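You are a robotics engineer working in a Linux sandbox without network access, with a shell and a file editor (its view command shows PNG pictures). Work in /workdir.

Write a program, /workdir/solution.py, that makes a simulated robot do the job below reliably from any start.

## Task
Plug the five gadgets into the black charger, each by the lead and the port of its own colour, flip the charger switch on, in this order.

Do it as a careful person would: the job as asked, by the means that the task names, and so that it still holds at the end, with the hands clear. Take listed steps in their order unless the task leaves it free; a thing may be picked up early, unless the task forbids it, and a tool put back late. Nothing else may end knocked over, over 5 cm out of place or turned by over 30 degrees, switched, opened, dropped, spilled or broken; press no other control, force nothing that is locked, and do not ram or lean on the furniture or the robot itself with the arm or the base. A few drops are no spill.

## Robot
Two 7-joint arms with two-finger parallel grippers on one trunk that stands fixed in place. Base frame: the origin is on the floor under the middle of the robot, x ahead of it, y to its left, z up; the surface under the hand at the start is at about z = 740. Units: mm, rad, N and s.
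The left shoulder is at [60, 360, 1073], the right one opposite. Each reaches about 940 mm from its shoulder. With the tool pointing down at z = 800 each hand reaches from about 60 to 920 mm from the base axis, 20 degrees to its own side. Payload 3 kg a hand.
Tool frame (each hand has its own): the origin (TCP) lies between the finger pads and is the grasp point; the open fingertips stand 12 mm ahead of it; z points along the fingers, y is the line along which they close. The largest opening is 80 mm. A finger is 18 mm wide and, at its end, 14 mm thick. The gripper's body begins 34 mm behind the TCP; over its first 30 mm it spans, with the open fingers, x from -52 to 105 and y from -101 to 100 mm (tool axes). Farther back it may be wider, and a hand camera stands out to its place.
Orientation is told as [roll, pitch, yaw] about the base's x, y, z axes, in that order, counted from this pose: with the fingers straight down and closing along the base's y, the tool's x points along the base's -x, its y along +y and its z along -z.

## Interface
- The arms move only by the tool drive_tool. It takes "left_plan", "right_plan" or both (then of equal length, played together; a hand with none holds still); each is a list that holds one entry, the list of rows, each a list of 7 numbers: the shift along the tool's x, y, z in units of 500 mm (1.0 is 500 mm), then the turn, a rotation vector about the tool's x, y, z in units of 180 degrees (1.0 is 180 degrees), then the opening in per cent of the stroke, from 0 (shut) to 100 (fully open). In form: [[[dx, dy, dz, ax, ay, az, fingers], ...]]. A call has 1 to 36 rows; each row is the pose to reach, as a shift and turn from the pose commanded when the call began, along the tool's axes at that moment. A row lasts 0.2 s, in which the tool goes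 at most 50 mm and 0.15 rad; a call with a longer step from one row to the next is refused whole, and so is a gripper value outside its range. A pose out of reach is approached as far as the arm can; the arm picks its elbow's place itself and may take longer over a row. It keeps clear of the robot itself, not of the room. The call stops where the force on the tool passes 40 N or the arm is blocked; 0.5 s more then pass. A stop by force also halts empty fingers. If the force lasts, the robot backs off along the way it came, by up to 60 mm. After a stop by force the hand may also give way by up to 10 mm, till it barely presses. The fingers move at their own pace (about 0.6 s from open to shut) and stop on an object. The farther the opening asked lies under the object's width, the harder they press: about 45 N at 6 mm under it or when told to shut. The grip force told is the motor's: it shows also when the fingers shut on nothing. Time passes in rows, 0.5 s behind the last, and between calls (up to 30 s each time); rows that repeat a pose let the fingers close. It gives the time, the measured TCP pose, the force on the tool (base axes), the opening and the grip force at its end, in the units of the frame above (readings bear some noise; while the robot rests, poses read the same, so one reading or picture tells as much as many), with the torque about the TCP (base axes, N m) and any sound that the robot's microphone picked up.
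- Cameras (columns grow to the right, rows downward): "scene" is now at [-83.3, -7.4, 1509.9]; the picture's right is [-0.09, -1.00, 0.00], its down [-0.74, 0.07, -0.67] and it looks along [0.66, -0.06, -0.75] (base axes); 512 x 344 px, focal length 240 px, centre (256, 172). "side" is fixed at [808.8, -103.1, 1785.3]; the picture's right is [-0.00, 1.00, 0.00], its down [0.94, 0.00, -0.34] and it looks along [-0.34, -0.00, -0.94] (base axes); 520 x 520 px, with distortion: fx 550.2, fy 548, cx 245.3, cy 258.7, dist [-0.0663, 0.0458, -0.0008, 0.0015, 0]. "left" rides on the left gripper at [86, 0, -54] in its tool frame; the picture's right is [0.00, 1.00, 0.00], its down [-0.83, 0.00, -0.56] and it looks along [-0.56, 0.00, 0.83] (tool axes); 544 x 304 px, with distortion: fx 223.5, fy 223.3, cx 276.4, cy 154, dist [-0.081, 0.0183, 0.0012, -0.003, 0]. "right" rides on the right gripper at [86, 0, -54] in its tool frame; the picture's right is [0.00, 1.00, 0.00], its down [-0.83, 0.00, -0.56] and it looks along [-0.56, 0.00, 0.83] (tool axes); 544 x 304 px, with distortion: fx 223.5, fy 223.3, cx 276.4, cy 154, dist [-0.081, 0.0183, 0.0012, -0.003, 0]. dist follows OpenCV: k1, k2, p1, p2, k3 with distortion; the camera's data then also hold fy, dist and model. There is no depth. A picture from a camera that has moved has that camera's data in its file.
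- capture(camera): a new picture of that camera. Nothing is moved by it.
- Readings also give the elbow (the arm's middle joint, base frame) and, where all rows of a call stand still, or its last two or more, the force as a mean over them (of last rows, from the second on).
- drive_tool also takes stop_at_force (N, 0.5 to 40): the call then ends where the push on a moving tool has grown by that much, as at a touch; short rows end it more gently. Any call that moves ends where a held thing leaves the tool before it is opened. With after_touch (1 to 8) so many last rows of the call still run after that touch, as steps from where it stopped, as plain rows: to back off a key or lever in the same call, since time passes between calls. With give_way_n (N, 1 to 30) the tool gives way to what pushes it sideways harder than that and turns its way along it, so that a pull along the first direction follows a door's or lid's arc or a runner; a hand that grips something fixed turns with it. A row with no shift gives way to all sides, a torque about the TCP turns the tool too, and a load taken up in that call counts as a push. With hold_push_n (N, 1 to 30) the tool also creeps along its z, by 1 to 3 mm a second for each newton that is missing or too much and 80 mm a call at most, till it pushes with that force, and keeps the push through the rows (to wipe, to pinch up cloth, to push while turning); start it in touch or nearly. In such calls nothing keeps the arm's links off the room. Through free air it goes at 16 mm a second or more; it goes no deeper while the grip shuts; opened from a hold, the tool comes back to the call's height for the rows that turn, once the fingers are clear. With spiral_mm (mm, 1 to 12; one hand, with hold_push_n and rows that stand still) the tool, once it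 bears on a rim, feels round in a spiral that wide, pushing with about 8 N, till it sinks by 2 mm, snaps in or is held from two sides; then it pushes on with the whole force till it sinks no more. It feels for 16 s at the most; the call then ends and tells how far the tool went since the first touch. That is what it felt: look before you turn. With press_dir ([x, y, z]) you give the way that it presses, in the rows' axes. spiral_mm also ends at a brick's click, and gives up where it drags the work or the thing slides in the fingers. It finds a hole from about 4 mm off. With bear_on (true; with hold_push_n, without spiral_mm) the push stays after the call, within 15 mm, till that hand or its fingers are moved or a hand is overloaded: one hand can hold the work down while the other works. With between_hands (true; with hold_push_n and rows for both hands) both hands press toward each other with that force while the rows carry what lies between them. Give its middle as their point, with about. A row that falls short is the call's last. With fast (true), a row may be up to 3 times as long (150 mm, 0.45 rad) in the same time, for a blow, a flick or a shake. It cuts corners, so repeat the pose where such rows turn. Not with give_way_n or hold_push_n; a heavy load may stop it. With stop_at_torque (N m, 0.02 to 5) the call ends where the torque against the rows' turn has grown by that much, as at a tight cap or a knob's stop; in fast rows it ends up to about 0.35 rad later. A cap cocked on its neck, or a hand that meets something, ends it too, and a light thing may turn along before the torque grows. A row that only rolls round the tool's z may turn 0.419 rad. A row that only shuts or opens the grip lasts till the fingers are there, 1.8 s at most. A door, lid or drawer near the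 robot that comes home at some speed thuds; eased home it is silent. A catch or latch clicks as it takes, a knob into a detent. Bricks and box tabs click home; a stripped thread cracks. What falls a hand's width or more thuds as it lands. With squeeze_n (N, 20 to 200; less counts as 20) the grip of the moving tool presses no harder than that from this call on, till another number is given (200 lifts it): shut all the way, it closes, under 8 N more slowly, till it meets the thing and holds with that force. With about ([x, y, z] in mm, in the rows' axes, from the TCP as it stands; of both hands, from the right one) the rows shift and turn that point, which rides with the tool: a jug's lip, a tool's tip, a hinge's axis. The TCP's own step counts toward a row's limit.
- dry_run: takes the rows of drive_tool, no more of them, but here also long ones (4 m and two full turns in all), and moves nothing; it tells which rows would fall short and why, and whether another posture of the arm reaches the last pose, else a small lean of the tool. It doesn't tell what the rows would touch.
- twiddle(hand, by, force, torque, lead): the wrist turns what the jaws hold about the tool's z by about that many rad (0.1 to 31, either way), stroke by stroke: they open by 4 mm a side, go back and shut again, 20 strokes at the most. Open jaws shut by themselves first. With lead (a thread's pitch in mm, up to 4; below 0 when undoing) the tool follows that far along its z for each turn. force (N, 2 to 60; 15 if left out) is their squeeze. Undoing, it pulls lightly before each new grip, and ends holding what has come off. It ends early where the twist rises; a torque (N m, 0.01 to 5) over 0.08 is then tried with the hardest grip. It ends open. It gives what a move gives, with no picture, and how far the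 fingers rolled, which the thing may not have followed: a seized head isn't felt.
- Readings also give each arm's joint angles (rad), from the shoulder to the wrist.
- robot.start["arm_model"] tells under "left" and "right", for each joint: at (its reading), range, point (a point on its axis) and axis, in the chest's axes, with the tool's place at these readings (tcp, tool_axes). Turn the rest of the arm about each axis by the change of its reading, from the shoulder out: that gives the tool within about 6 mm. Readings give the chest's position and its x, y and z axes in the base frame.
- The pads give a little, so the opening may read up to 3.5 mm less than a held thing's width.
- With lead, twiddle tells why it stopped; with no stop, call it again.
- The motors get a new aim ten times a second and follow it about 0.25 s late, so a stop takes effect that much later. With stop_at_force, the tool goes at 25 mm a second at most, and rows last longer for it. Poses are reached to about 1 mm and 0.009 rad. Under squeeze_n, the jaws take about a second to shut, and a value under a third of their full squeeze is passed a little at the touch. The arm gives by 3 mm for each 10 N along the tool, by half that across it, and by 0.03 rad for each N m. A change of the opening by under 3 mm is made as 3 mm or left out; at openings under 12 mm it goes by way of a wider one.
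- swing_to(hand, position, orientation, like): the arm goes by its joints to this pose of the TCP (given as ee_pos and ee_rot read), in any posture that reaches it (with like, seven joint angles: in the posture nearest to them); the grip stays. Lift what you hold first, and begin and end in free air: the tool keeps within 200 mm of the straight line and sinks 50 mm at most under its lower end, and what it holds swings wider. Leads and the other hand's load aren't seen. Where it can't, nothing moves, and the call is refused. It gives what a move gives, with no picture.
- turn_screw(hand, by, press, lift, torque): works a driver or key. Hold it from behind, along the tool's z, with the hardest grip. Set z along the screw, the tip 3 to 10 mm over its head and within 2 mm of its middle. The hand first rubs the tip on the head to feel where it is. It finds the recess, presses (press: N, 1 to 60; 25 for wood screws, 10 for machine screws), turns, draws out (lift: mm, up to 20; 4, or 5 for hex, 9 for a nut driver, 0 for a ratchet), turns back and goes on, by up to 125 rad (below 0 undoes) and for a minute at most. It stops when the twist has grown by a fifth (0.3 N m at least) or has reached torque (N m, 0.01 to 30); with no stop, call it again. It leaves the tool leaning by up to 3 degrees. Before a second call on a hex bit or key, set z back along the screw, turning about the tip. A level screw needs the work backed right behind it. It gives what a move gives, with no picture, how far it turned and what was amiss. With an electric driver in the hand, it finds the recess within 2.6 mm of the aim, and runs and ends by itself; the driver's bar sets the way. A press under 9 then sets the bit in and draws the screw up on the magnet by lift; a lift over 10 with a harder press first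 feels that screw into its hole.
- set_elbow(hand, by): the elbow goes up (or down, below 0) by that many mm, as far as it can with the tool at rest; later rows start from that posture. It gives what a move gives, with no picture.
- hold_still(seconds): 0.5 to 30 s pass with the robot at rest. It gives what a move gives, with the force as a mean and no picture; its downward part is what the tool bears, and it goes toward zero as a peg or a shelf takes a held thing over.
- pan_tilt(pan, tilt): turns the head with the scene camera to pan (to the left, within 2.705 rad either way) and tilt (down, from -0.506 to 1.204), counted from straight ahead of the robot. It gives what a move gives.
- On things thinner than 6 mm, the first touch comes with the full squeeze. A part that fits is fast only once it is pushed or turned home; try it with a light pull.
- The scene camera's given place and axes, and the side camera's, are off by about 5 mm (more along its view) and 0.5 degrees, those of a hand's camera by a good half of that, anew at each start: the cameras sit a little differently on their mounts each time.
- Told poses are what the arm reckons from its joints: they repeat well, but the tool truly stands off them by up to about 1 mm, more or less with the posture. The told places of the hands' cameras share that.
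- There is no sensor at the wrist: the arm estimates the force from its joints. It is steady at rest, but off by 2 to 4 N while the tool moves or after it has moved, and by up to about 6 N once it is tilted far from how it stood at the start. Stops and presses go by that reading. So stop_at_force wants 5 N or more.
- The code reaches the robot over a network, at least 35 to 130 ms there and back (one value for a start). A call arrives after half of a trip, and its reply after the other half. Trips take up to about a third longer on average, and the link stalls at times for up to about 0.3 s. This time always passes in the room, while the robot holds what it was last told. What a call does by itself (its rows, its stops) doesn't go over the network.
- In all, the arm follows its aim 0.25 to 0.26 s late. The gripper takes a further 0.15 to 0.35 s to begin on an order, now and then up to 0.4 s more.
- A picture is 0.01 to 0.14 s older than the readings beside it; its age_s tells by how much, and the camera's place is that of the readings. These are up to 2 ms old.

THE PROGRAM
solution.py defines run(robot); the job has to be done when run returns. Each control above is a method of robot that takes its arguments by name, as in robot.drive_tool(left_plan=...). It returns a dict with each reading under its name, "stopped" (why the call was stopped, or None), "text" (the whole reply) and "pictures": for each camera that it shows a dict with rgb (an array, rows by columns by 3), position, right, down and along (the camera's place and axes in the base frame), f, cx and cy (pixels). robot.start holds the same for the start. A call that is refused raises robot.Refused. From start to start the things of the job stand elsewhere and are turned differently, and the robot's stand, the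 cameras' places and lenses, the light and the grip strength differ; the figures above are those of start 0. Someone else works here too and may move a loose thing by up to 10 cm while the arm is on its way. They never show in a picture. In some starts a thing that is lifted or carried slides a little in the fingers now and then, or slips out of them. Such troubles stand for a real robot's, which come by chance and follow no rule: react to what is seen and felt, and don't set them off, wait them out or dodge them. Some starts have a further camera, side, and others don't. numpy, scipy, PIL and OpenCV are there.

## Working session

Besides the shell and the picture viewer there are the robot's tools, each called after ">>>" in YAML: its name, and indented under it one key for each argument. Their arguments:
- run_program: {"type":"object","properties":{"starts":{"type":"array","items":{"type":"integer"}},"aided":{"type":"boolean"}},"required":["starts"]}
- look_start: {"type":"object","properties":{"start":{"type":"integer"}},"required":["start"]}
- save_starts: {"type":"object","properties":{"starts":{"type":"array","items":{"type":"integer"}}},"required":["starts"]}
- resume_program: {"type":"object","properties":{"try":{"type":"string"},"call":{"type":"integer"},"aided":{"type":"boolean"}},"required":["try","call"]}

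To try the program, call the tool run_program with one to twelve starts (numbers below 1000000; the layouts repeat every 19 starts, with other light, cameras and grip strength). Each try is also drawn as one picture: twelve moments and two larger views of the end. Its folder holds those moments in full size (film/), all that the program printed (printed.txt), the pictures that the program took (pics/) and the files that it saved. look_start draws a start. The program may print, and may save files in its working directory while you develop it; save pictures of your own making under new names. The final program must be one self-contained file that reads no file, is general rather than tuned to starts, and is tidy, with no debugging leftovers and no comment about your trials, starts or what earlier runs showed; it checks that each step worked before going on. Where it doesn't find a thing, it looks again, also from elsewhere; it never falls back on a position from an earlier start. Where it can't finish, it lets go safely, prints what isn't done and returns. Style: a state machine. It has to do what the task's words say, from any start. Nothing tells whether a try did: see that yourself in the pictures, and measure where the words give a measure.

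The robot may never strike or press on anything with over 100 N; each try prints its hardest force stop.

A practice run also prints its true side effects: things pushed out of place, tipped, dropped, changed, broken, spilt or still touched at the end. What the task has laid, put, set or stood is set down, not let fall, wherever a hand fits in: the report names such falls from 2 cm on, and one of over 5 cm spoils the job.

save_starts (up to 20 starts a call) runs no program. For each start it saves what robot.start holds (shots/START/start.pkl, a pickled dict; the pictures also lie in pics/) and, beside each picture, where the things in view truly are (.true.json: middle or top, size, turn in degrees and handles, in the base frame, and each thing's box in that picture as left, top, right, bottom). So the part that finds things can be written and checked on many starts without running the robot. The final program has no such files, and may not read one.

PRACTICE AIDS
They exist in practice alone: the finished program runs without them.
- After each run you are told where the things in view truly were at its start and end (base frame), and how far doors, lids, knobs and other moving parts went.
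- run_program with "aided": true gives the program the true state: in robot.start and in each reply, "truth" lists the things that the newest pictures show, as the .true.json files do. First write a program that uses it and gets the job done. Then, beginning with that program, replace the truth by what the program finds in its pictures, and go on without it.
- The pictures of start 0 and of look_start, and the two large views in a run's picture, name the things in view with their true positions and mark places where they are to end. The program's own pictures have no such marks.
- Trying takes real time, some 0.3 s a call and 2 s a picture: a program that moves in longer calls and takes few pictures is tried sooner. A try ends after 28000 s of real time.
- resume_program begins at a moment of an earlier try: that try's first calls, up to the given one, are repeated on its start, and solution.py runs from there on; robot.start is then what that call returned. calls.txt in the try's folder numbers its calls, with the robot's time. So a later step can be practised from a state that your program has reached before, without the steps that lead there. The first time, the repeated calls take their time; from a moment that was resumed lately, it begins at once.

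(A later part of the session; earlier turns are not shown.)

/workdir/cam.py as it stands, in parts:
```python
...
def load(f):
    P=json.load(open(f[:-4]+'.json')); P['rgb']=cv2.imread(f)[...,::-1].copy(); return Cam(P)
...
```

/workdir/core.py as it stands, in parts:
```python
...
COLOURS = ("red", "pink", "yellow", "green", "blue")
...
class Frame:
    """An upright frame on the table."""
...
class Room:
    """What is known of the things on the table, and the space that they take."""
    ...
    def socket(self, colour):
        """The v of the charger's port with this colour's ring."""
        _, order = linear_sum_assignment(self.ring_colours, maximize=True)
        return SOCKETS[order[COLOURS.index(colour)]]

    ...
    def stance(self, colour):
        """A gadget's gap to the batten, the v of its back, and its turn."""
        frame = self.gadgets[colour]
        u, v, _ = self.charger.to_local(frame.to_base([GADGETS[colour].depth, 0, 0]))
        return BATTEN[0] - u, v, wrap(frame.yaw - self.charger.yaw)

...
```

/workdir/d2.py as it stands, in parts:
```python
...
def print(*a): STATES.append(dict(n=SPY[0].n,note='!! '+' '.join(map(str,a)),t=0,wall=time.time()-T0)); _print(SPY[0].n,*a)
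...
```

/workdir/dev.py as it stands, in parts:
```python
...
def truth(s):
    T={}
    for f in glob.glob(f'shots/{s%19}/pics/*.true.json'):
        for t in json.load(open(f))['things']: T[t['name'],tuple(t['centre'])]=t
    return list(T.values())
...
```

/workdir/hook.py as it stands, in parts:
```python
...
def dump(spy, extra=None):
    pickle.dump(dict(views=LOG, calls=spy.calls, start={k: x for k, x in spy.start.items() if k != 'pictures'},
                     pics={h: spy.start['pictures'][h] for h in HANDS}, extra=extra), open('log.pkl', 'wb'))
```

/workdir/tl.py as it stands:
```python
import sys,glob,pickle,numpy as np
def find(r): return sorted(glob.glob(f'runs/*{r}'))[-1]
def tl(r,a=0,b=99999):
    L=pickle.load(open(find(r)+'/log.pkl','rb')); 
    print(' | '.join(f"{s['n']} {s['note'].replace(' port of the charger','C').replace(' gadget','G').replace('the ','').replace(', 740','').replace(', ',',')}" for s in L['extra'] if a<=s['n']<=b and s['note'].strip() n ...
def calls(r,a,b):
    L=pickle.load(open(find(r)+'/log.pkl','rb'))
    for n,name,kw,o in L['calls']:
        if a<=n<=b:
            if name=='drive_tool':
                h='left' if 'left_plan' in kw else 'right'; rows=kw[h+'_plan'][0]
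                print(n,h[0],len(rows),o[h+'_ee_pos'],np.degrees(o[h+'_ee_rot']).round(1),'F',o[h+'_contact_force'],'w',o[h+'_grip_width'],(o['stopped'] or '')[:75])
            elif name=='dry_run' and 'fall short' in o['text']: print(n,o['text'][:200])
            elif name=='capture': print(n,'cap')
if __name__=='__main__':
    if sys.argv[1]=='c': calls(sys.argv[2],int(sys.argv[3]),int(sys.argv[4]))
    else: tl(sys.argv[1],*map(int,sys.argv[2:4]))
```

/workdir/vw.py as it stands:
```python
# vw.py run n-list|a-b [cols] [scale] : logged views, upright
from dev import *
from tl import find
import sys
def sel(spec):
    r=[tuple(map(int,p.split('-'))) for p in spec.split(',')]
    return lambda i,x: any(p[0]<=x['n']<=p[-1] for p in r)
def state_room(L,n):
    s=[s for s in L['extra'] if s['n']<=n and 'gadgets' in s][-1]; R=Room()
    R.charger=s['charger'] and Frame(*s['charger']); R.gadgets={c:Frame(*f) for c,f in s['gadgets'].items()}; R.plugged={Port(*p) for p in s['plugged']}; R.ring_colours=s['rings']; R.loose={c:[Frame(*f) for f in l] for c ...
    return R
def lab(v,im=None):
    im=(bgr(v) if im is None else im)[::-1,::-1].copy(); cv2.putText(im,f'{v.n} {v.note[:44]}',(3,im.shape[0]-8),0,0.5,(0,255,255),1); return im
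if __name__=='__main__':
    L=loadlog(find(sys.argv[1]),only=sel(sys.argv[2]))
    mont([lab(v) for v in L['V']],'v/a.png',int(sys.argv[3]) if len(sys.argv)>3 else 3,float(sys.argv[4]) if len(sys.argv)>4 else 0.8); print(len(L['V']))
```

>>> run_program:
  starts: [124,125,126,127,128,129,130,131,132]

```text
start 124: the program ran to its end; ended at 34 s after 32 calls; force stops 0; side effects: none; picture: runs/012_start124/film.png
truly, at the start (base frame, mm): green lead middle [452.0, 301.0, 742.0]; green plug middle [477.0, 165.0, 746.0], turned -145.0 degrees; green plug middle [517.0, 178.0, 746.0], turned -135.0 degrees; red lead middle [672.0, 433.0, 743.0]; red plug middle [635.0, 276.0, 746.0], turned -146.0 degrees; red plug middle [675.0, 270.0, 746.0], turned -49.0 degrees; yellow lead middle [662.0, 335.0, 743.0]; yellow plug middle [656.0, 201.0, 746.0], turned -173.0 degrees; yellow plug middle [698.0, 207.0, 746.0], turned 166.0 degrees; blue lead middle [472.0, -96.0, 742.0]; blue plug middle [536.0, 37.0, 746.0], turned 32.0 degrees; blue plug middle [571.0, 14.0, 746.0], turned 81.0 degrees; pink lead middle [583.0, -58.0, 742.0]; pink plug middle [624.0, 58.0, 746.0], turned 35.0 degrees; pink plug middle [661.0, 38.0, 746.0], turned 27.0 degrees; charger switch middle [807.0, 30.0, 797.0], turned to -9.0 degrees (shut -9.0, open 9.0)
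truly, at the end (base frame, mm): green lead middle [452.0, 301.0, 742.0]; green plug middle [477.0, 165.0, 746.0], turned -145.0 degrees; green plug middle [517.0, 178.0, 746.0], turned -135.0 degrees; red lead middle [672.0, 433.0, 743.0]; red plug middle [635.0, 276.0, 746.0], turned -146.0 degrees; red plug middle [675.0, 270.0, 746.0], turned -49.0 degrees; yellow lead middle [662.0, 335.0, 743.0]; yellow plug middle [656.0, 201.0, 746.0], turned -173.0 degrees; yellow plug middle [698.0, 207.0, 746.0], turned 166.0 degrees; blue lead middle [472.0, -96.0, 742.0]; blue plug middle [536.0, 37.0, 746.0], turned 32.0 degrees; blue plug middle [571.0, 14.0, 746.0], turned 81.0 degrees; pink lead middle [583.0, -58.0, 742.0]; pink plug middle [624.0, 58.0, 746.0], turned 35.0 degrees; pink plug middle [661.0, 38.0, 746.0], turned 27.0 degrees; charger switch middle [807.0, 30.0, 797.0], turned to -9.0 degrees (shut -9.0, open 9.0)
truly, parts that move: charger switch turns from -9 (shut) to 9 (open) degrees: -9 at the start, -9 to -9 on the way, -9 at the end
32 Not done: the red port of the charger has no plug in it; the red gadget has no plug in it; the pink port of the charger has no plug in it; the pink gadget has no plug in it; the yellow port of the charger has no plug in it; the yellow gadget has no plug in it; the green port of the charger has no plug in it; the green gadget has no plug in it; the blue port of the charger has no plug in it; the blue gadget has no plug in it; the charger isn't switched on.

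start 125: the program ran to its end; ended at 33 s after 32 calls; force stops 0; side effects: none; picture: runs/012_start125/film.png
truly, at the start (base frame, mm): green lead middle [486.0, 77.0, 746.0]; green plug middle [426.0, -44.0, 746.0], turned -104.0 degrees; green plug middle [466.0, -55.0, 746.0], turned -104.0 degrees; red lead middle [442.0, 181.0, 742.0]; red plug middle [488.0, 25.0, 746.0], turned -78.0 degrees; red plug middle [527.0, 42.0, 746.0], turned 41.0 degrees; yellow lead middle [645.0, 112.0, 742.0]; yellow plug middle [643.0, -6.0, 746.0], turned -85.0 degrees; yellow plug middle [683.0, -17.0, 746.0], turned 167.0 degrees; blue lead middle [592.0, -169.0, 742.0]; blue plug middle [553.0, -25.0, 746.0], turned -91.0 degrees; blue plug middle [595.0, -22.0, 746.0], turned 143.0 degrees; pink lead middle [612.0, -272.0, 743.0]; pink plug middle [592.0, -152.0, 746.0], turned 80.0 degrees; pink plug middle [632.0, -148.0, 746.0], turned -3.0 degrees; charger switch middle [757.0, -120.0, 797.0], turned to -9.0 degrees (shut -9.0, open 9.0)
truly, at the end (base frame, mm): green lead middle [486.0, 77.0, 746.0]; green plug middle [426.0, -44.0, 746.0], turned -104.0 degrees; green plug middle [466.0, -55.0, 746.0], turned -104.0 degrees; red lead middle [442.0, 181.0, 742.0]; red plug middle [488.0, 25.0, 746.0], turned -78.0 degrees; red plug middle [527.0, 42.0, 746.0], turned 41.0 degrees; yellow lead middle [645.0, 112.0, 742.0]; yellow plug middle [643.0, -6.0, 746.0], turned -85.0 degrees; yellow plug middle [683.0, -17.0, 746.0], turned 167.0 degrees; blue lead middle [592.0, -169.0, 742.0]; blue plug middle [553.0, -25.0, 746.0], turned -91.0 degrees; blue plug middle [595.0, -22.0, 746.0], turned 143.0 degrees; pink lead middle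 [612.0, -272.0, 743.0]; pink plug middle [592.0, -152.0, 746.0], turned 80.0 degrees; pink plug middle [632.0, -148.0, 746.0], turned -3.0 degrees; charger switch middle [757.0, -120.0, 797.0], turned to -9.0 degrees (shut -9.0, open 9.0)
truly, parts that move: charger switch turns from -9 (shut) to 9 (open) degrees: -9 at the start, -9 to -9 on the way, -9 at the end
32 Not done: the red port of the charger has no plug in it; the red gadget has no plug in it; the pink port of the charger has no plug in it; the pink gadget has no plug in it; the yellow port of the charger has no plug in it; the yellow gadget has no plug in it; the green port of the charger has no plug in it; the green gadget has no plug in it; the blue port of the charger has no plug in it; the blue gadget has no plug in it; the charger isn't switched on.

start 126: the program ran to its end; ended at 33 s after 32 calls; force stops 0; side effects: none; picture: runs/012_start126/film.png
truly, at the start (base frame, mm): green lead middle [431.0, 402.0, 742.0]; green plug middle [391.0, 270.0, 746.0], turned -98.0 degrees; green plug middle [433.0, 263.0, 746.0], turned -125.0 degrees; red lead middle [475.0, 299.0, 742.0]; red plug middle [439.0, 138.0, 746.0], turned 178.0 degrees; red plug middle [480.0, 142.0, 746.0], turned -100.0 degrees; yellow lead middle [617.0, 318.0, 742.0]; yellow plug middle [572.0, 207.0, 746.0], turned -104.0 degrees; yellow plug middle [606.0, 182.0, 746.0], turned 129.0 degrees; blue lead middle [363.0, -137.0, 742.0]; blue plug middle [369.0, 11.0, 746.0], turned 39.0 degrees; blue plug middle [411.0, 3.0, 746.0], turned 66.0 degrees; pink lead middle [586.0, -175.0, 742.0]; pink plug middle [586.0, -52.0, 746.0], turned 55.0 degrees; pink plug middle [627.0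, -59.0, 746.0], turned 49.0 degrees; charger switch middle [707.0, 30.0, 797.0], turned to -9.0 degrees (shut -9.0, open 9.0)
truly, at the end (base frame, mm): green lead middle [431.0, 402.0, 742.0]; green plug middle [391.0, 270.0, 746.0], turned -98.0 degrees; green plug middle [433.0, 263.0, 746.0], turned -125.0 degrees; red lead middle [475.0, 299.0, 742.0]; red plug middle [439.0, 138.0, 746.0], turned 178.0 degrees; red plug middle [480.0, 142.0, 746.0], turned -100.0 degrees; yellow lead middle [617.0, 318.0, 742.0]; yellow plug middle [572.0, 207.0, 746.0], turned -104.0 degrees; yellow plug middle [606.0, 182.0, 746.0], turned 129.0 degrees; blue lead middle [363.0, -137.0, 742.0]; blue plug middle [369.0, 11.0, 746.0], turned 39.0 degrees; blue plug middle [411.0, 3.0, 746.0], turned 66.0 degrees; pink lead middle [586.0, -175.0, 742.0]; pink plug middle [586.0, -52.0, 746.0], turned 55.0 degrees; pink plug middle [627.0, -59.0, 746.0], turned 49.0 degrees; charger switch middle [707.0, 30.0, 797.0], turned to -9.0 degrees (shut -9.0, open 9.0)
truly, parts that move: charger switch turns from -9 (shut) to 9 (open) degrees: -9 at the start, -9 to -9 on the way, -9 at the end
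32 Not done: the red port of the charger has no plug in it; the red gadget has no plug in it; the pink port of the charger has no plug in it; the pink gadget has no plug in it; the yellow port of the charger has no plug in it; the yellow gadget has no plug in it; the green port of the charger has no plug in it; the green gadget has no plug in it; the blue port of the charger has no plug in it; the blue gadget has no plug in it; the charger isn't switched on.

start 127: the program ran to its end; ended at 32 s after 32 calls; force stops 0; side effects: none; picture: runs/012_start127/film.png
truly, at the start (base frame, mm): green lead middle [434.0, 215.0, 741.0]; green plug middle [478.0, 84.0, 746.0], turned -140.0 degrees; green plug middle [515.0, 103.0, 746.0], turned -152.0 degrees; red lead middle [583.0, 123.0, 742.0]; red plug middle [575.0, -40.0, 746.0], turned -131.0 degrees; red plug middle [616.0, -37.0, 746.0], turned -72.0 degrees; yellow lead middle [645.0, 186.0, 742.0]; yellow plug middle [643.0, 52.0, 746.0], turned -102.0 degrees; yellow plug middle [684.0, 58.0, 746.0], turned -109.0 degrees; blue lead middle [478.0, -327.0, 742.0]; blue plug middle [548.0, -196.0, 746.0], turned 26.0 degrees; blue plug middle [582.0, -221.0, 746.0], turned 58.0 degrees; pink lead middle [671.0, -252.0, 742.0]; pink plug middle [617.0, -142.0, 746.0], turned 87.0 degrees; pink plug middle [657.0, -130.0, 746.0], turned 0.0 degrees; charger switch middle [807.0, -120.0, 797.0], turned to -9.0 degrees (shut -9.0, open 9.0)
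truly, at the end (base frame, mm): green lead middle [434.0, 215.0, 741.0]; green plug middle [478.0, 84.0, 746.0], turned -140.0 degrees; green plug middle [515.0, 103.0, 746.0], turned -152.0 degrees; red lead middle [583.0, 123.0, 742.0]; red plug middle [575.0, -40.0, 746.0], turned -131.0 degrees; red plug middle [616.0, -37.0, 746.0], turned -72.0 degrees; yellow lead middle [645.0, 186.0, 742.0]; yellow plug middle [643.0, 52.0, 746.0], turned -102.0 degrees; yellow plug middle [684.0, 58.0, 746.0], turned -109.0 degrees; blue lead middle [478.0, -327.0, 742.0]; blue plug middle [548.0, -196.0, 746.0], turned 26.0 degrees; blue plug middle [582.0, -221.0, 746.0], turned 58.0 degrees; pink lead middle [671.0, -252.0, 742.0]; pink plug middle [617.0, -142.0, 746.0], turned 87.0 degrees; pink plug middle [657.0, -130.0, 746.0], turned 0.0 degrees; charger switch middle [807.0, -120.0, 797.0], turned to -9.0 degrees (shut -9.0, open 9.0)
truly, parts that move: charger switch turns from -9 (shut) to 9 (open) degrees: -9 at the start, -9 to -9 on the way, -9 at the end
32 Not done: the red port of the charger has no plug in it; the red gadget has no plug in it; the pink port of the charger has no plug in it; the pink gadget has no plug in it; the yellow port of the charger has no plug in it; the yellow gadget has no plug in it; the green port of the charger has no plug in it; the green gadget has no plug in it; the blue port of the charger has no plug in it; the blue gadget has no plug in it; the charger isn't switched on.

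start 128: the program ran to its end; ended at 33 s after 32 calls; force stops 0; side effects: none; picture: runs/012_start128/film.png
truly, at the start (base frame, mm): green lead middle [413.0, 293.0, 743.0]; green plug middle [432.0, 155.0, 746.0], turned -82.0 degrees; green plug middle [467.0, 169.0, 746.0], turned -72.0 degrees; red lead middle [389.0, 200.0, 739.0]; red plug middle [465.0, 56.0, 746.0], turned -148.0 degrees; red plug middle [499.0, 80.0, 746.0], turned -148.0 degrees; yellow lead middle [491.0, 163.0, 742.0]; yellow plug middle [554.0, 43.0, 746.0], turned -157.0 degrees; yellow plug middle [585.0, 71.0, 746.0], turned -40.0 degrees; blue lead middle [372.0, -181.0, 737.0]; blue plug middle [429.0, -44.0, 746.0], turned 125.0 degrees; blue plug middle [465.0, -66.0, 746.0], turned 153.0 degrees; pink lead middle [613.0, -163.0, 742.0]; pink plug middle [542.0, -62.0, 746.0], turned 90.0 degrees; pink plug middle [580.0, -44.0, 746.0], turned 84.0 degrees; charger switch middle [757.0, -70.0, 797.0], turned to -9.0 degrees (shut -9.0, open 9.0)
truly, at the end (base frame, mm): green lead middle [413.0, 293.0, 743.0]; green plug middle [432.0, 155.0, 746.0], turned -82.0 degrees; green plug middle [467.0, 169.0, 746.0], turned -72.0 degrees; red lead middle [389.0, 200.0, 739.0]; red plug middle [465.0, 56.0, 746.0], turned -148.0 degrees; red plug middle [499.0, 80.0, 746.0], turned -148.0 degrees; yellow lead middle [491.0, 163.0, 742.0]; yellow plug middle [554.0, 43.0, 746.0], turned -157.0 degrees; yellow plug middle [585.0, 71.0, 746.0], turned -40.0 degrees; blue lead middle [372.0, -181.0, 737.0]; blue plug middle [429.0, -44.0, 746.0], turned 125.0 degrees; blue plug middle [465.0, -66.0, 746.0], turned 153.0 degrees; pink lead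 middle [613.0, -163.0, 742.0]; pink plug middle [542.0, -62.0, 746.0], turned 90.0 degrees; pink plug middle [580.0, -44.0, 746.0], turned 84.0 degrees; charger switch middle [757.0, -70.0, 797.0], turned to -9.0 degrees (shut -9.0, open 9.0)
truly, parts that move: charger switch turns from -9 (shut) to 9 (open) degrees: -9 at the start, -9 to -9 on the way, -9 at the end
32 Not done: the red port of the charger has no plug in it; the red gadget has no plug in it; the pink port of the charger has no plug in it; the pink gadget has no plug in it; the yellow port of the charger has no plug in it; the yellow gadget has no plug in it; the green port of the charger has no plug in it; the green gadget has no plug in it; the blue port of the charger has no plug in it; the blue gadget has no plug in it; the charger isn't switched on.

start 129: the program ran to its end; ended at 32 s after 32 calls; force stops 0; side effects: none; picture: runs/012_start129/film.png
truly, at the start (base frame, mm): green lead middle [333.0, 186.0, 742.0]; green plug middle [334.0, 48.0, 746.0], turned -81.0 degrees; green plug middle [375.0, 54.0, 746.0], turned -108.0 degrees; red lead middle [424.0, 302.0, 742.0]; red plug middle [436.0, 140.0, 746.0], turned -124.0 degrees; red plug middle [477.0, 148.0, 746.0], turned -83.0 degrees; yellow lead middle [509.0, 140.0, 742.0]; yellow plug middle [445.0, 21.0, 746.0], turned -152.0 degrees; yellow plug middle [486.0, 12.0, 746.0], turned -128.0 degrees; blue lead middle [436.0, -344.0, 742.0]; blue plug middle [397.0, -201.0, 746.0], turned 57.0 degrees; blue plug middle [438.0, -196.0, 746.0], turned 83.0 degrees; pink lead middle [471.0, -234.0, 742.0]; pink plug middle [466.0, -109.0, 746.0], turned -59.0 degrees; pink plug middle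 [502.0, -131.0, 746.0], turned 99.0 degrees; charger switch middle [657.0, -70.0, 797.0], turned to -9.0 degrees (shut -9.0, open 9.0)
truly, at the end (base frame, mm): green lead middle [333.0, 186.0, 742.0]; green plug middle [334.0, 48.0, 746.0], turned -81.0 degrees; green plug middle [375.0, 54.0, 746.0], turned -108.0 degrees; red lead middle [424.0, 302.0, 742.0]; red plug middle [436.0, 140.0, 746.0], turned -124.0 degrees; red plug middle [477.0, 148.0, 746.0], turned -83.0 degrees; yellow lead middle [509.0, 140.0, 742.0]; yellow plug middle [445.0, 21.0, 746.0], turned -152.0 degrees; yellow plug middle [486.0, 12.0, 746.0], turned -128.0 degrees; blue lead middle [436.0, -344.0, 742.0]; blue plug middle [397.0, -201.0, 746.0], turned 57.0 degrees; blue plug middle [438.0, -196.0, 746.0], turned 83.0 degrees; pink lead middle [471.0, -234.0, 742.0]; pink plug middle [466.0, -109.0, 746.0], turned -59.0 degrees; pink plug middle [502.0, -131.0, 746.0], turned 99.0 degrees; charger switch middle [657.0, -70.0, 797.0], turned to -9.0 degrees (shut -9.0, open 9.0)
truly, parts that move: charger switch turns from -9 (shut) to 9 (open) degrees: -9 at the start, -9 to -9 on the way, -9 at the end
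32 Not done: the red port of the charger has no plug in it; the red gadget has no plug in it; the pink port of the charger has no plug in it; the pink gadget has no plug in it; the yellow port of the charger has no plug in it; the yellow gadget has no plug in it; the green port of the charger has no plug in it; the green gadget has no plug in it; the blue port of the charger has no plug in it; the blue gadget has no plug in it; the charger isn't switched on.

start 130: the program ran to its end; ended at 31 s after 32 calls; force stops 0; side effects: none; picture: runs/012_start130/film.png
truly, at the start (base frame, mm): green lead middle [322.0, 261.0, 738.0]; green plug middle [365.0, 130.0, 746.0], turned -126.0 degrees; green plug middle [402.0, 149.0, 746.0], turned -162.0 degrees; red lead middle [513.0, 302.0, 742.0]; red plug middle [488.0, 161.0, 746.0], turned -97.0 degrees; red plug middle [524.0, 139.0, 746.0], turned 136.0 degrees; yellow lead middle [603.0, 179.0, 742.0]; yellow plug middle [570.0, 65.0, 746.0], turned -91.0 degrees; yellow plug middle [606.0, 44.0, 746.0], turned 114.0 degrees; blue lead middle [460.0, -119.0, 742.0]; blue plug middle [455.0, 23.0, 746.0], turned 65.0 degrees; blue plug middle [496.0, 28.0, 746.0], turned -129.0 degrees; pink lead middle [499.0, -256.0, 742.0]; pink plug middle [520.0, -135.0, 746.0], turned 45.0 degrees; pink plug middle [560.0, -149.0, 746.0], turned 39.0 degrees; charger switch middle [707.0, -70.0, 797.0], turned to -9.0 degrees (shut -9.0, open 9.0)
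truly, at the end (base frame, mm): green lead middle [322.0, 261.0, 738.0]; green plug middle [365.0, 130.0, 746.0], turned -126.0 degrees; green plug middle [402.0, 149.0, 746.0], turned -162.0 degrees; red lead middle [513.0, 302.0, 742.0]; red plug middle [488.0, 161.0, 746.0], turned -97.0 degrees; red plug middle [524.0, 139.0, 746.0], turned 136.0 degrees; yellow lead middle [603.0, 179.0, 742.0]; yellow plug middle [570.0, 65.0, 746.0], turned -91.0 degrees; yellow plug middle [606.0, 44.0, 746.0], turned 114.0 degrees; blue lead middle [460.0, -119.0, 742.0]; blue plug middle [455.0, 23.0, 746.0], turned 65.0 degrees; blue plug middle [496.0, 28.0, 746.0], turned -129.0 degrees; pink lead middle [499.0, -256.0, 742.0]; pink plug middle [520.0, -135.0, 746.0], turned 45.0 degrees; pink plug middle [560.0, -149.0, 746.0], turned 39.0 degrees; charger switch middle [707.0, -70.0, 797.0], turned to -9.0 degrees (shut -9.0, open 9.0)
truly, parts that move: charger switch turns from -9 (shut) to 9 (open) degrees: -9 at the start, -9 to -9 on the way, -9 at the end
32 Not done: the red port of the charger has no plug in it; the red gadget has no plug in it; the pink port of the charger has no plug in it; the pink gadget has no plug in it; the yellow port of the charger has no plug in it; the yellow gadget has no plug in it; the green port of the charger has no plug in it; the green gadget has no plug in it; the blue port of the charger has no plug in it; the blue gadget has no plug in it; the charger isn't switched on.

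start 131: the program ran to its end; ended at 31 s after 32 calls; force stops 0; side effects: none; picture: runs/012_start131/film.png
truly, at the start (base frame, mm): green lead middle [394.0, 252.0, 742.0]; green plug middle [390.0, 113.0, 746.0], turned -83.0 degrees; green plug middle [431.0, 118.0, 746.0], turned -110.0 degrees; red lead middle [497.0, 282.0, 742.0]; red plug middle [474.0, 121.0, 746.0], turned -136.0 degrees; red plug middle [516.0, 120.0, 746.0], turned -77.0 degrees; yellow lead middle [605.0, 226.0, 742.0]; yellow plug middle [570.0, 106.0, 746.0], turned -103.0 degrees; yellow plug middle [609.0, 90.0, 746.0], turned 116.0 degrees; blue lead middle [376.0, -227.0, 742.0]; blue plug middle [437.0, -92.0, 746.0], turned 27.0 degrees; blue plug middle [473.0, -114.0, 746.0], turned 52.0 degrees; pink lead middle [527.0, -214.0, 742.0]; pink plug middle [513.0, -92.0, 746.0], turned 62.0 degrees; pink plug middle [555.0, -94.0, 746.0], turned 56.0 degrees; charger switch middle [707.0, -20.0, 797.0], turned to -9.0 degrees (shut -9.0, open 9.0)
truly, at the end (base frame, mm): green lead middle [394.0, 252.0, 742.0]; green plug middle [390.0, 113.0, 746.0], turned -83.0 degrees; green plug middle [431.0, 118.0, 746.0], turned -110.0 degrees; red lead middle [497.0, 282.0, 742.0]; red plug middle [474.0, 121.0, 746.0], turned -136.0 degrees; red plug middle [516.0, 120.0, 746.0], turned -77.0 degrees; yellow lead middle [605.0, 226.0, 742.0]; yellow plug middle [570.0, 106.0, 746.0], turned -103.0 degrees; yellow plug middle [609.0, 90.0, 746.0], turned 116.0 degrees; blue lead middle [376.0, -227.0, 742.0]; blue plug middle [437.0, -92.0, 746.0], turned 27.0 degrees; blue plug middle [473.0, -114.0, 746.0], turned 52.0 degrees; pink lead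 middle [527.0, -214.0, 742.0]; pink plug middle [513.0, -92.0, 746.0], turned 62.0 degrees; pink plug middle [555.0, -94.0, 746.0], turned 56.0 degrees; charger switch middle [707.0, -20.0, 797.0], turned to -9.0 degrees (shut -9.0, open 9.0)
truly, parts that move: charger switch turns from -9 (shut) to 9 (open) degrees: -9 at the start, -9 to -9 on the way, -9 at the end
32 Not done: the red port of the charger has no plug in it; the red gadget has no plug in it; the pink port of the charger has no plug in it; the pink gadget has no plug in it; the yellow port of the charger has no plug in it; the yellow gadget has no plug in it; the green port of the charger has no plug in it; the green gadget has no plug in it; the blue port of the charger has no plug in it; the blue gadget has no plug in it; the charger isn't switched on.

start 132: the program ran to its end; ended at 34 s after 32 calls; force stops 0; side effects: none; picture: runs/012_start132/film.png
truly, at the start (base frame, mm): green lead middle [372.0, 295.0, 742.0]; green plug middle [361.0, 157.0, 746.0], turned -85.0 degrees; green plug middle [403.0, 160.0, 746.0], turned -113.0 degrees; red lead middle [458.0, 230.0, 742.0]; red plug middle [435.0, 66.0, 746.0], turned 130.0 degrees; red plug middle [474.0, 80.0, 746.0], turned -99.0 degrees; yellow lead middle [572.0, 139.0, 742.0]; yellow plug middle [545.0, 9.0, 746.0], turned -113.0 degrees; yellow plug middle [587.0, 7.0, 746.0], turned -120.0 degrees; blue lead middle [468.0, -194.0, 743.0]; blue plug middle [387.0, -72.0, 746.0], turned 20.0 degrees; blue plug middle [423.0, -51.0, 746.0], turned 19.0 degrees; pink lead middle [481.0, -251.0, 743.0]; pink plug middle [488.0, -127.0, 746.0], turned 75.0 degrees; pink plug middle [529.0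, -139.0, 746.0], turned 78.0 degrees; charger switch middle [707.0, -70.0, 797.0], turned to -9.0 degrees (shut -9.0, open 9.0)
truly, at the end (base frame, mm): green lead middle [372.0, 295.0, 742.0]; green plug middle [361.0, 157.0, 746.0], turned -85.0 degrees; green plug middle [403.0, 160.0, 746.0], turned -113.0 degrees; red lead middle [458.0, 230.0, 742.0]; red plug middle [435.0, 66.0, 746.0], turned 130.0 degrees; red plug middle [474.0, 80.0, 746.0], turned -99.0 degrees; yellow lead middle [572.0, 139.0, 742.0]; yellow plug middle [545.0, 9.0, 746.0], turned -113.0 degrees; yellow plug middle [587.0, 7.0, 746.0], turned -120.0 degrees; blue lead middle [468.0, -194.0, 743.0]; blue plug middle [387.0, -72.0, 746.0], turned 20.0 degrees; blue plug middle [423.0, -51.0, 746.0], turned 19.0 degrees; pink lead middle [481.0, -251.0, 743.0]; pink plug middle [488.0, -127.0, 746.0], turned 75.0 degrees; pink plug middle [529.0, -139.0, 746.0], turned 78.0 degrees; charger switch middle [707.0, -70.0, 797.0], turned to -9.0 degrees (shut -9.0, open 9.0)
truly, parts that move: charger switch turns from -9 (shut) to 9 (open) degrees: -9 at the start, -9 to -9 on the way, -9 at the end
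32 Not done: the red port of the charger has no plug in it; the red gadget has no plug in it; the pink port of the charger has no plug in it; the pink gadget has no plug in it; the yellow port of the charger has no plug in it; the yellow gadget has no plug in it; the green port of the charger has no plug in it; the green gadget has no plug in it; the blue port of the charger has no plug in it; the blue gadget has no plug in it; the charger isn't switched on.
```

```bash
cd /workdir && cat > t17.py <<'P'
from vw import *
D=pickle.load(open('rooms.pkl','rb'))
for s in range(124,133):
    L=pickle.load(open(f'runs/012_start{s}/log.pkl','rb')); st=[x for x in L['extra'] if 'gadgets' in x][-1]
    loose={c:[] for c in COLOURS}
    for t in truth(s):
        if t['name'].endswith('plug'):
            f=Frame(t['centre'][0],t['centre'][1],740,t['yaw']); loose[t['name'].split()[0]].append(astuple(f))
    D[s]=dict(charger=st['charger'],gadgets=st['gadgets'],rings=st['rings'],loose=loose)
pickle.dump(D,open('rooms19.pkl','wb'))
for s in range(114,133):
    d=D[s]; R=Room(); R.charger=Frame(*d['charger']); R.gadgets={c:Frame(*f) for c,f in d['gadgets'].items()}; R.ring_colours=d['rings']
    print(s%19,np.round(d['charger'],1)[[0,1,3]],' '.join(f"{c[0]}{np.round(R.stance(c)).astype(int).tolist()}" for c in ('blue','pink','yellow','green','red')),[int(R.socket(c)) for c in COLOURS])
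P
python t17.py; cat t6.py | head -20
```

```text
0 [663.  -49.7   0. ] b[28, 311, 5] p[11, 189, 5] y[2, -175, -1] g[42, -279, 14] r[21, -416, -6] [-38, 76, 38, -76, 0]
1 [663.   50.2   0.2] b[37, 298, 15] p[14, 181, 1] y[92, -76, -5] g[9, -269, 5] r[36, -417, -9] [-38, 76, 38, -76, 0]
2 [ 713.  -100.9   -0.4] b[39, 299, 18] p[16, 180, -1] y[89, -177, -25] g[31, -288, -10] r[23, -416, -3] [-38, 76, 38, -76, 0]
3 [663.4   0.4   0.1] b[49, 283, 4] p[57, 177, 4] y[-129, -64, -12] g[16, -284, 11] r[31, -401, 6] [-38, 76, 38, -76, 0]
4 [613.6  -1.4  -0.1] b[21, 288, 2] p[28, 183, -4] y[38, -164, 7] g[26, -274, -4] r[10, -390, -4] [-38, 76, 38, -76, 0]
5 [662.3  -0.4   0. ] b[11, 313, 8] p[45, 195, 27] y[77, -144, 15] g[15, -281, -1] r[16, -403, 3] [-38, 76, 38, -76, 0]
6 [763.3  49.1   0.2] b[17, 290, -1] p[55, 179, 3] y[3, -174, 0] g[44, -305, -7] r[5, -407, 0] [-38, 76, 38, -76, 0]
7 [764.9 -51.    0.2] b[16, 282, 5] p[64, 170, -1] y[68, -164, 12] g[23, -271, 13] r[-133, -308, -8] [-38, 76, 38, -76, 0]
8 [763.4  49.8   0.3] b[43, 316, 20] p[41, 184, 21] y[16, -176, -5] g[53, -278, -5] r[12, -421, -6] [-38, 76, 38, -76, 0]
9 [ 713.4 -100.6   -0.3] b[45, 280, 4] p[44, 158, 0] y[41, -172, 0] g[46, -285, 6] r[2, -414, 4] [-38, 76, 38, -76, 0]
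10 [763.8  99.3   0. ] b[32, 310, 11] p[50, 194, 9] y[19, -182, -12] g[35, -287, -8] r[12, -406, 3] [-38, 76, 38, -76, 0]
11 [713.1 -50.9   0. ] b[20, 276, -11] p[65, 173, 6] y[27, -182, -10] g[8, -293, -4] r[68, -419, -9] [-38, 76, 38, -76, 0]
12 [663.1 100.8  -0. ] b[11, 308, -2] p[40, 168, -10] y[3, -171, 0] g[24, -276, 3] r[45, -394, 6] [-38, 76, 38, -76, 0]
13 [764.2 -50.1  -0. ] b[46, 322, 15] p[48, 162, -15] y[53, -184, -10] g[65, -292, -6] r[25, -392, 4] [-38, 76, 38, -76, 0]
14 [714.   -0.1  -0. ] b[43, 295, -3] p[36, 205, 28] y[88, -106, 13] g[36, -271, 5] r[11, -396, -10] [-38, 76, 38, -76, 0]
15 [613.2  -0.4  -0. ] b[17, 273, -8] p[36, 181, 19] y[72, -128, 35] g[51, -269, 17] r[17, -415, -13] [-38, 76, 38, -76, 0]
16 [664.9  -0.3  -0. ] b[44, 289, 7] p[15, 181, -2] y[78, -160, -19] g[51, -296, -5] r[48, -398, -2] [-38, 76, 38, -76, 0]
17 [663.6  49.7  -0. ] b[28, 287, -5] p[28, 182, 7] y[14, -170, 2] g[44, -306, -25] r[71, -419, -8] [-38, 76, 38, -76, 0]
18 [662.6  -0.1  -0. ] b[1, 299, -2] p[51, 193, 15] y[2, -173, 0] g[58, -275, 6] r[22, -435, -16] [-38, 76, 38, -76, 0]
from dev import *
from t4 import *
def trueplugs(s):
    T=truth(s); out={}
    for c in COLOURS:
        lead=[t for t in T if t['name']==c+' lead']; out[c]=[]
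        for t in T:
            if t['name']==c+' plug':
                p=np.array(t['centre']); C=np.array(lead[0]['corners']); q=C[np.argmin(np.linalg.norm(C-p,axis=1))]
                out[c].append(Frame(p[0],p[1],740,np.degrees(np.arctan2(*(p-q)[1::-1]))))
    return out
if __name__=='__main__':
 for s in (3,7,28,31):
    V=survey(s)
    for h in HANDS:
        calibrate(V[h][:3])
        for v in V[h]: v.remount(v.camera.mount)
    views=[V[h][k] for h in HANDS for k in (3,4,5)]
    G,_=allg(views); t=time.time(); ch=find_charger(views,740); sw=[t for t in truth(s) if 'switch' in t['name']][0]['centre']
    print(s,'charger',ch.to_base(SWITCH)-sw,round(ch.yaw,2),round(time.time()-t,2)); TP=trueplugs(s); t=time.time()
```

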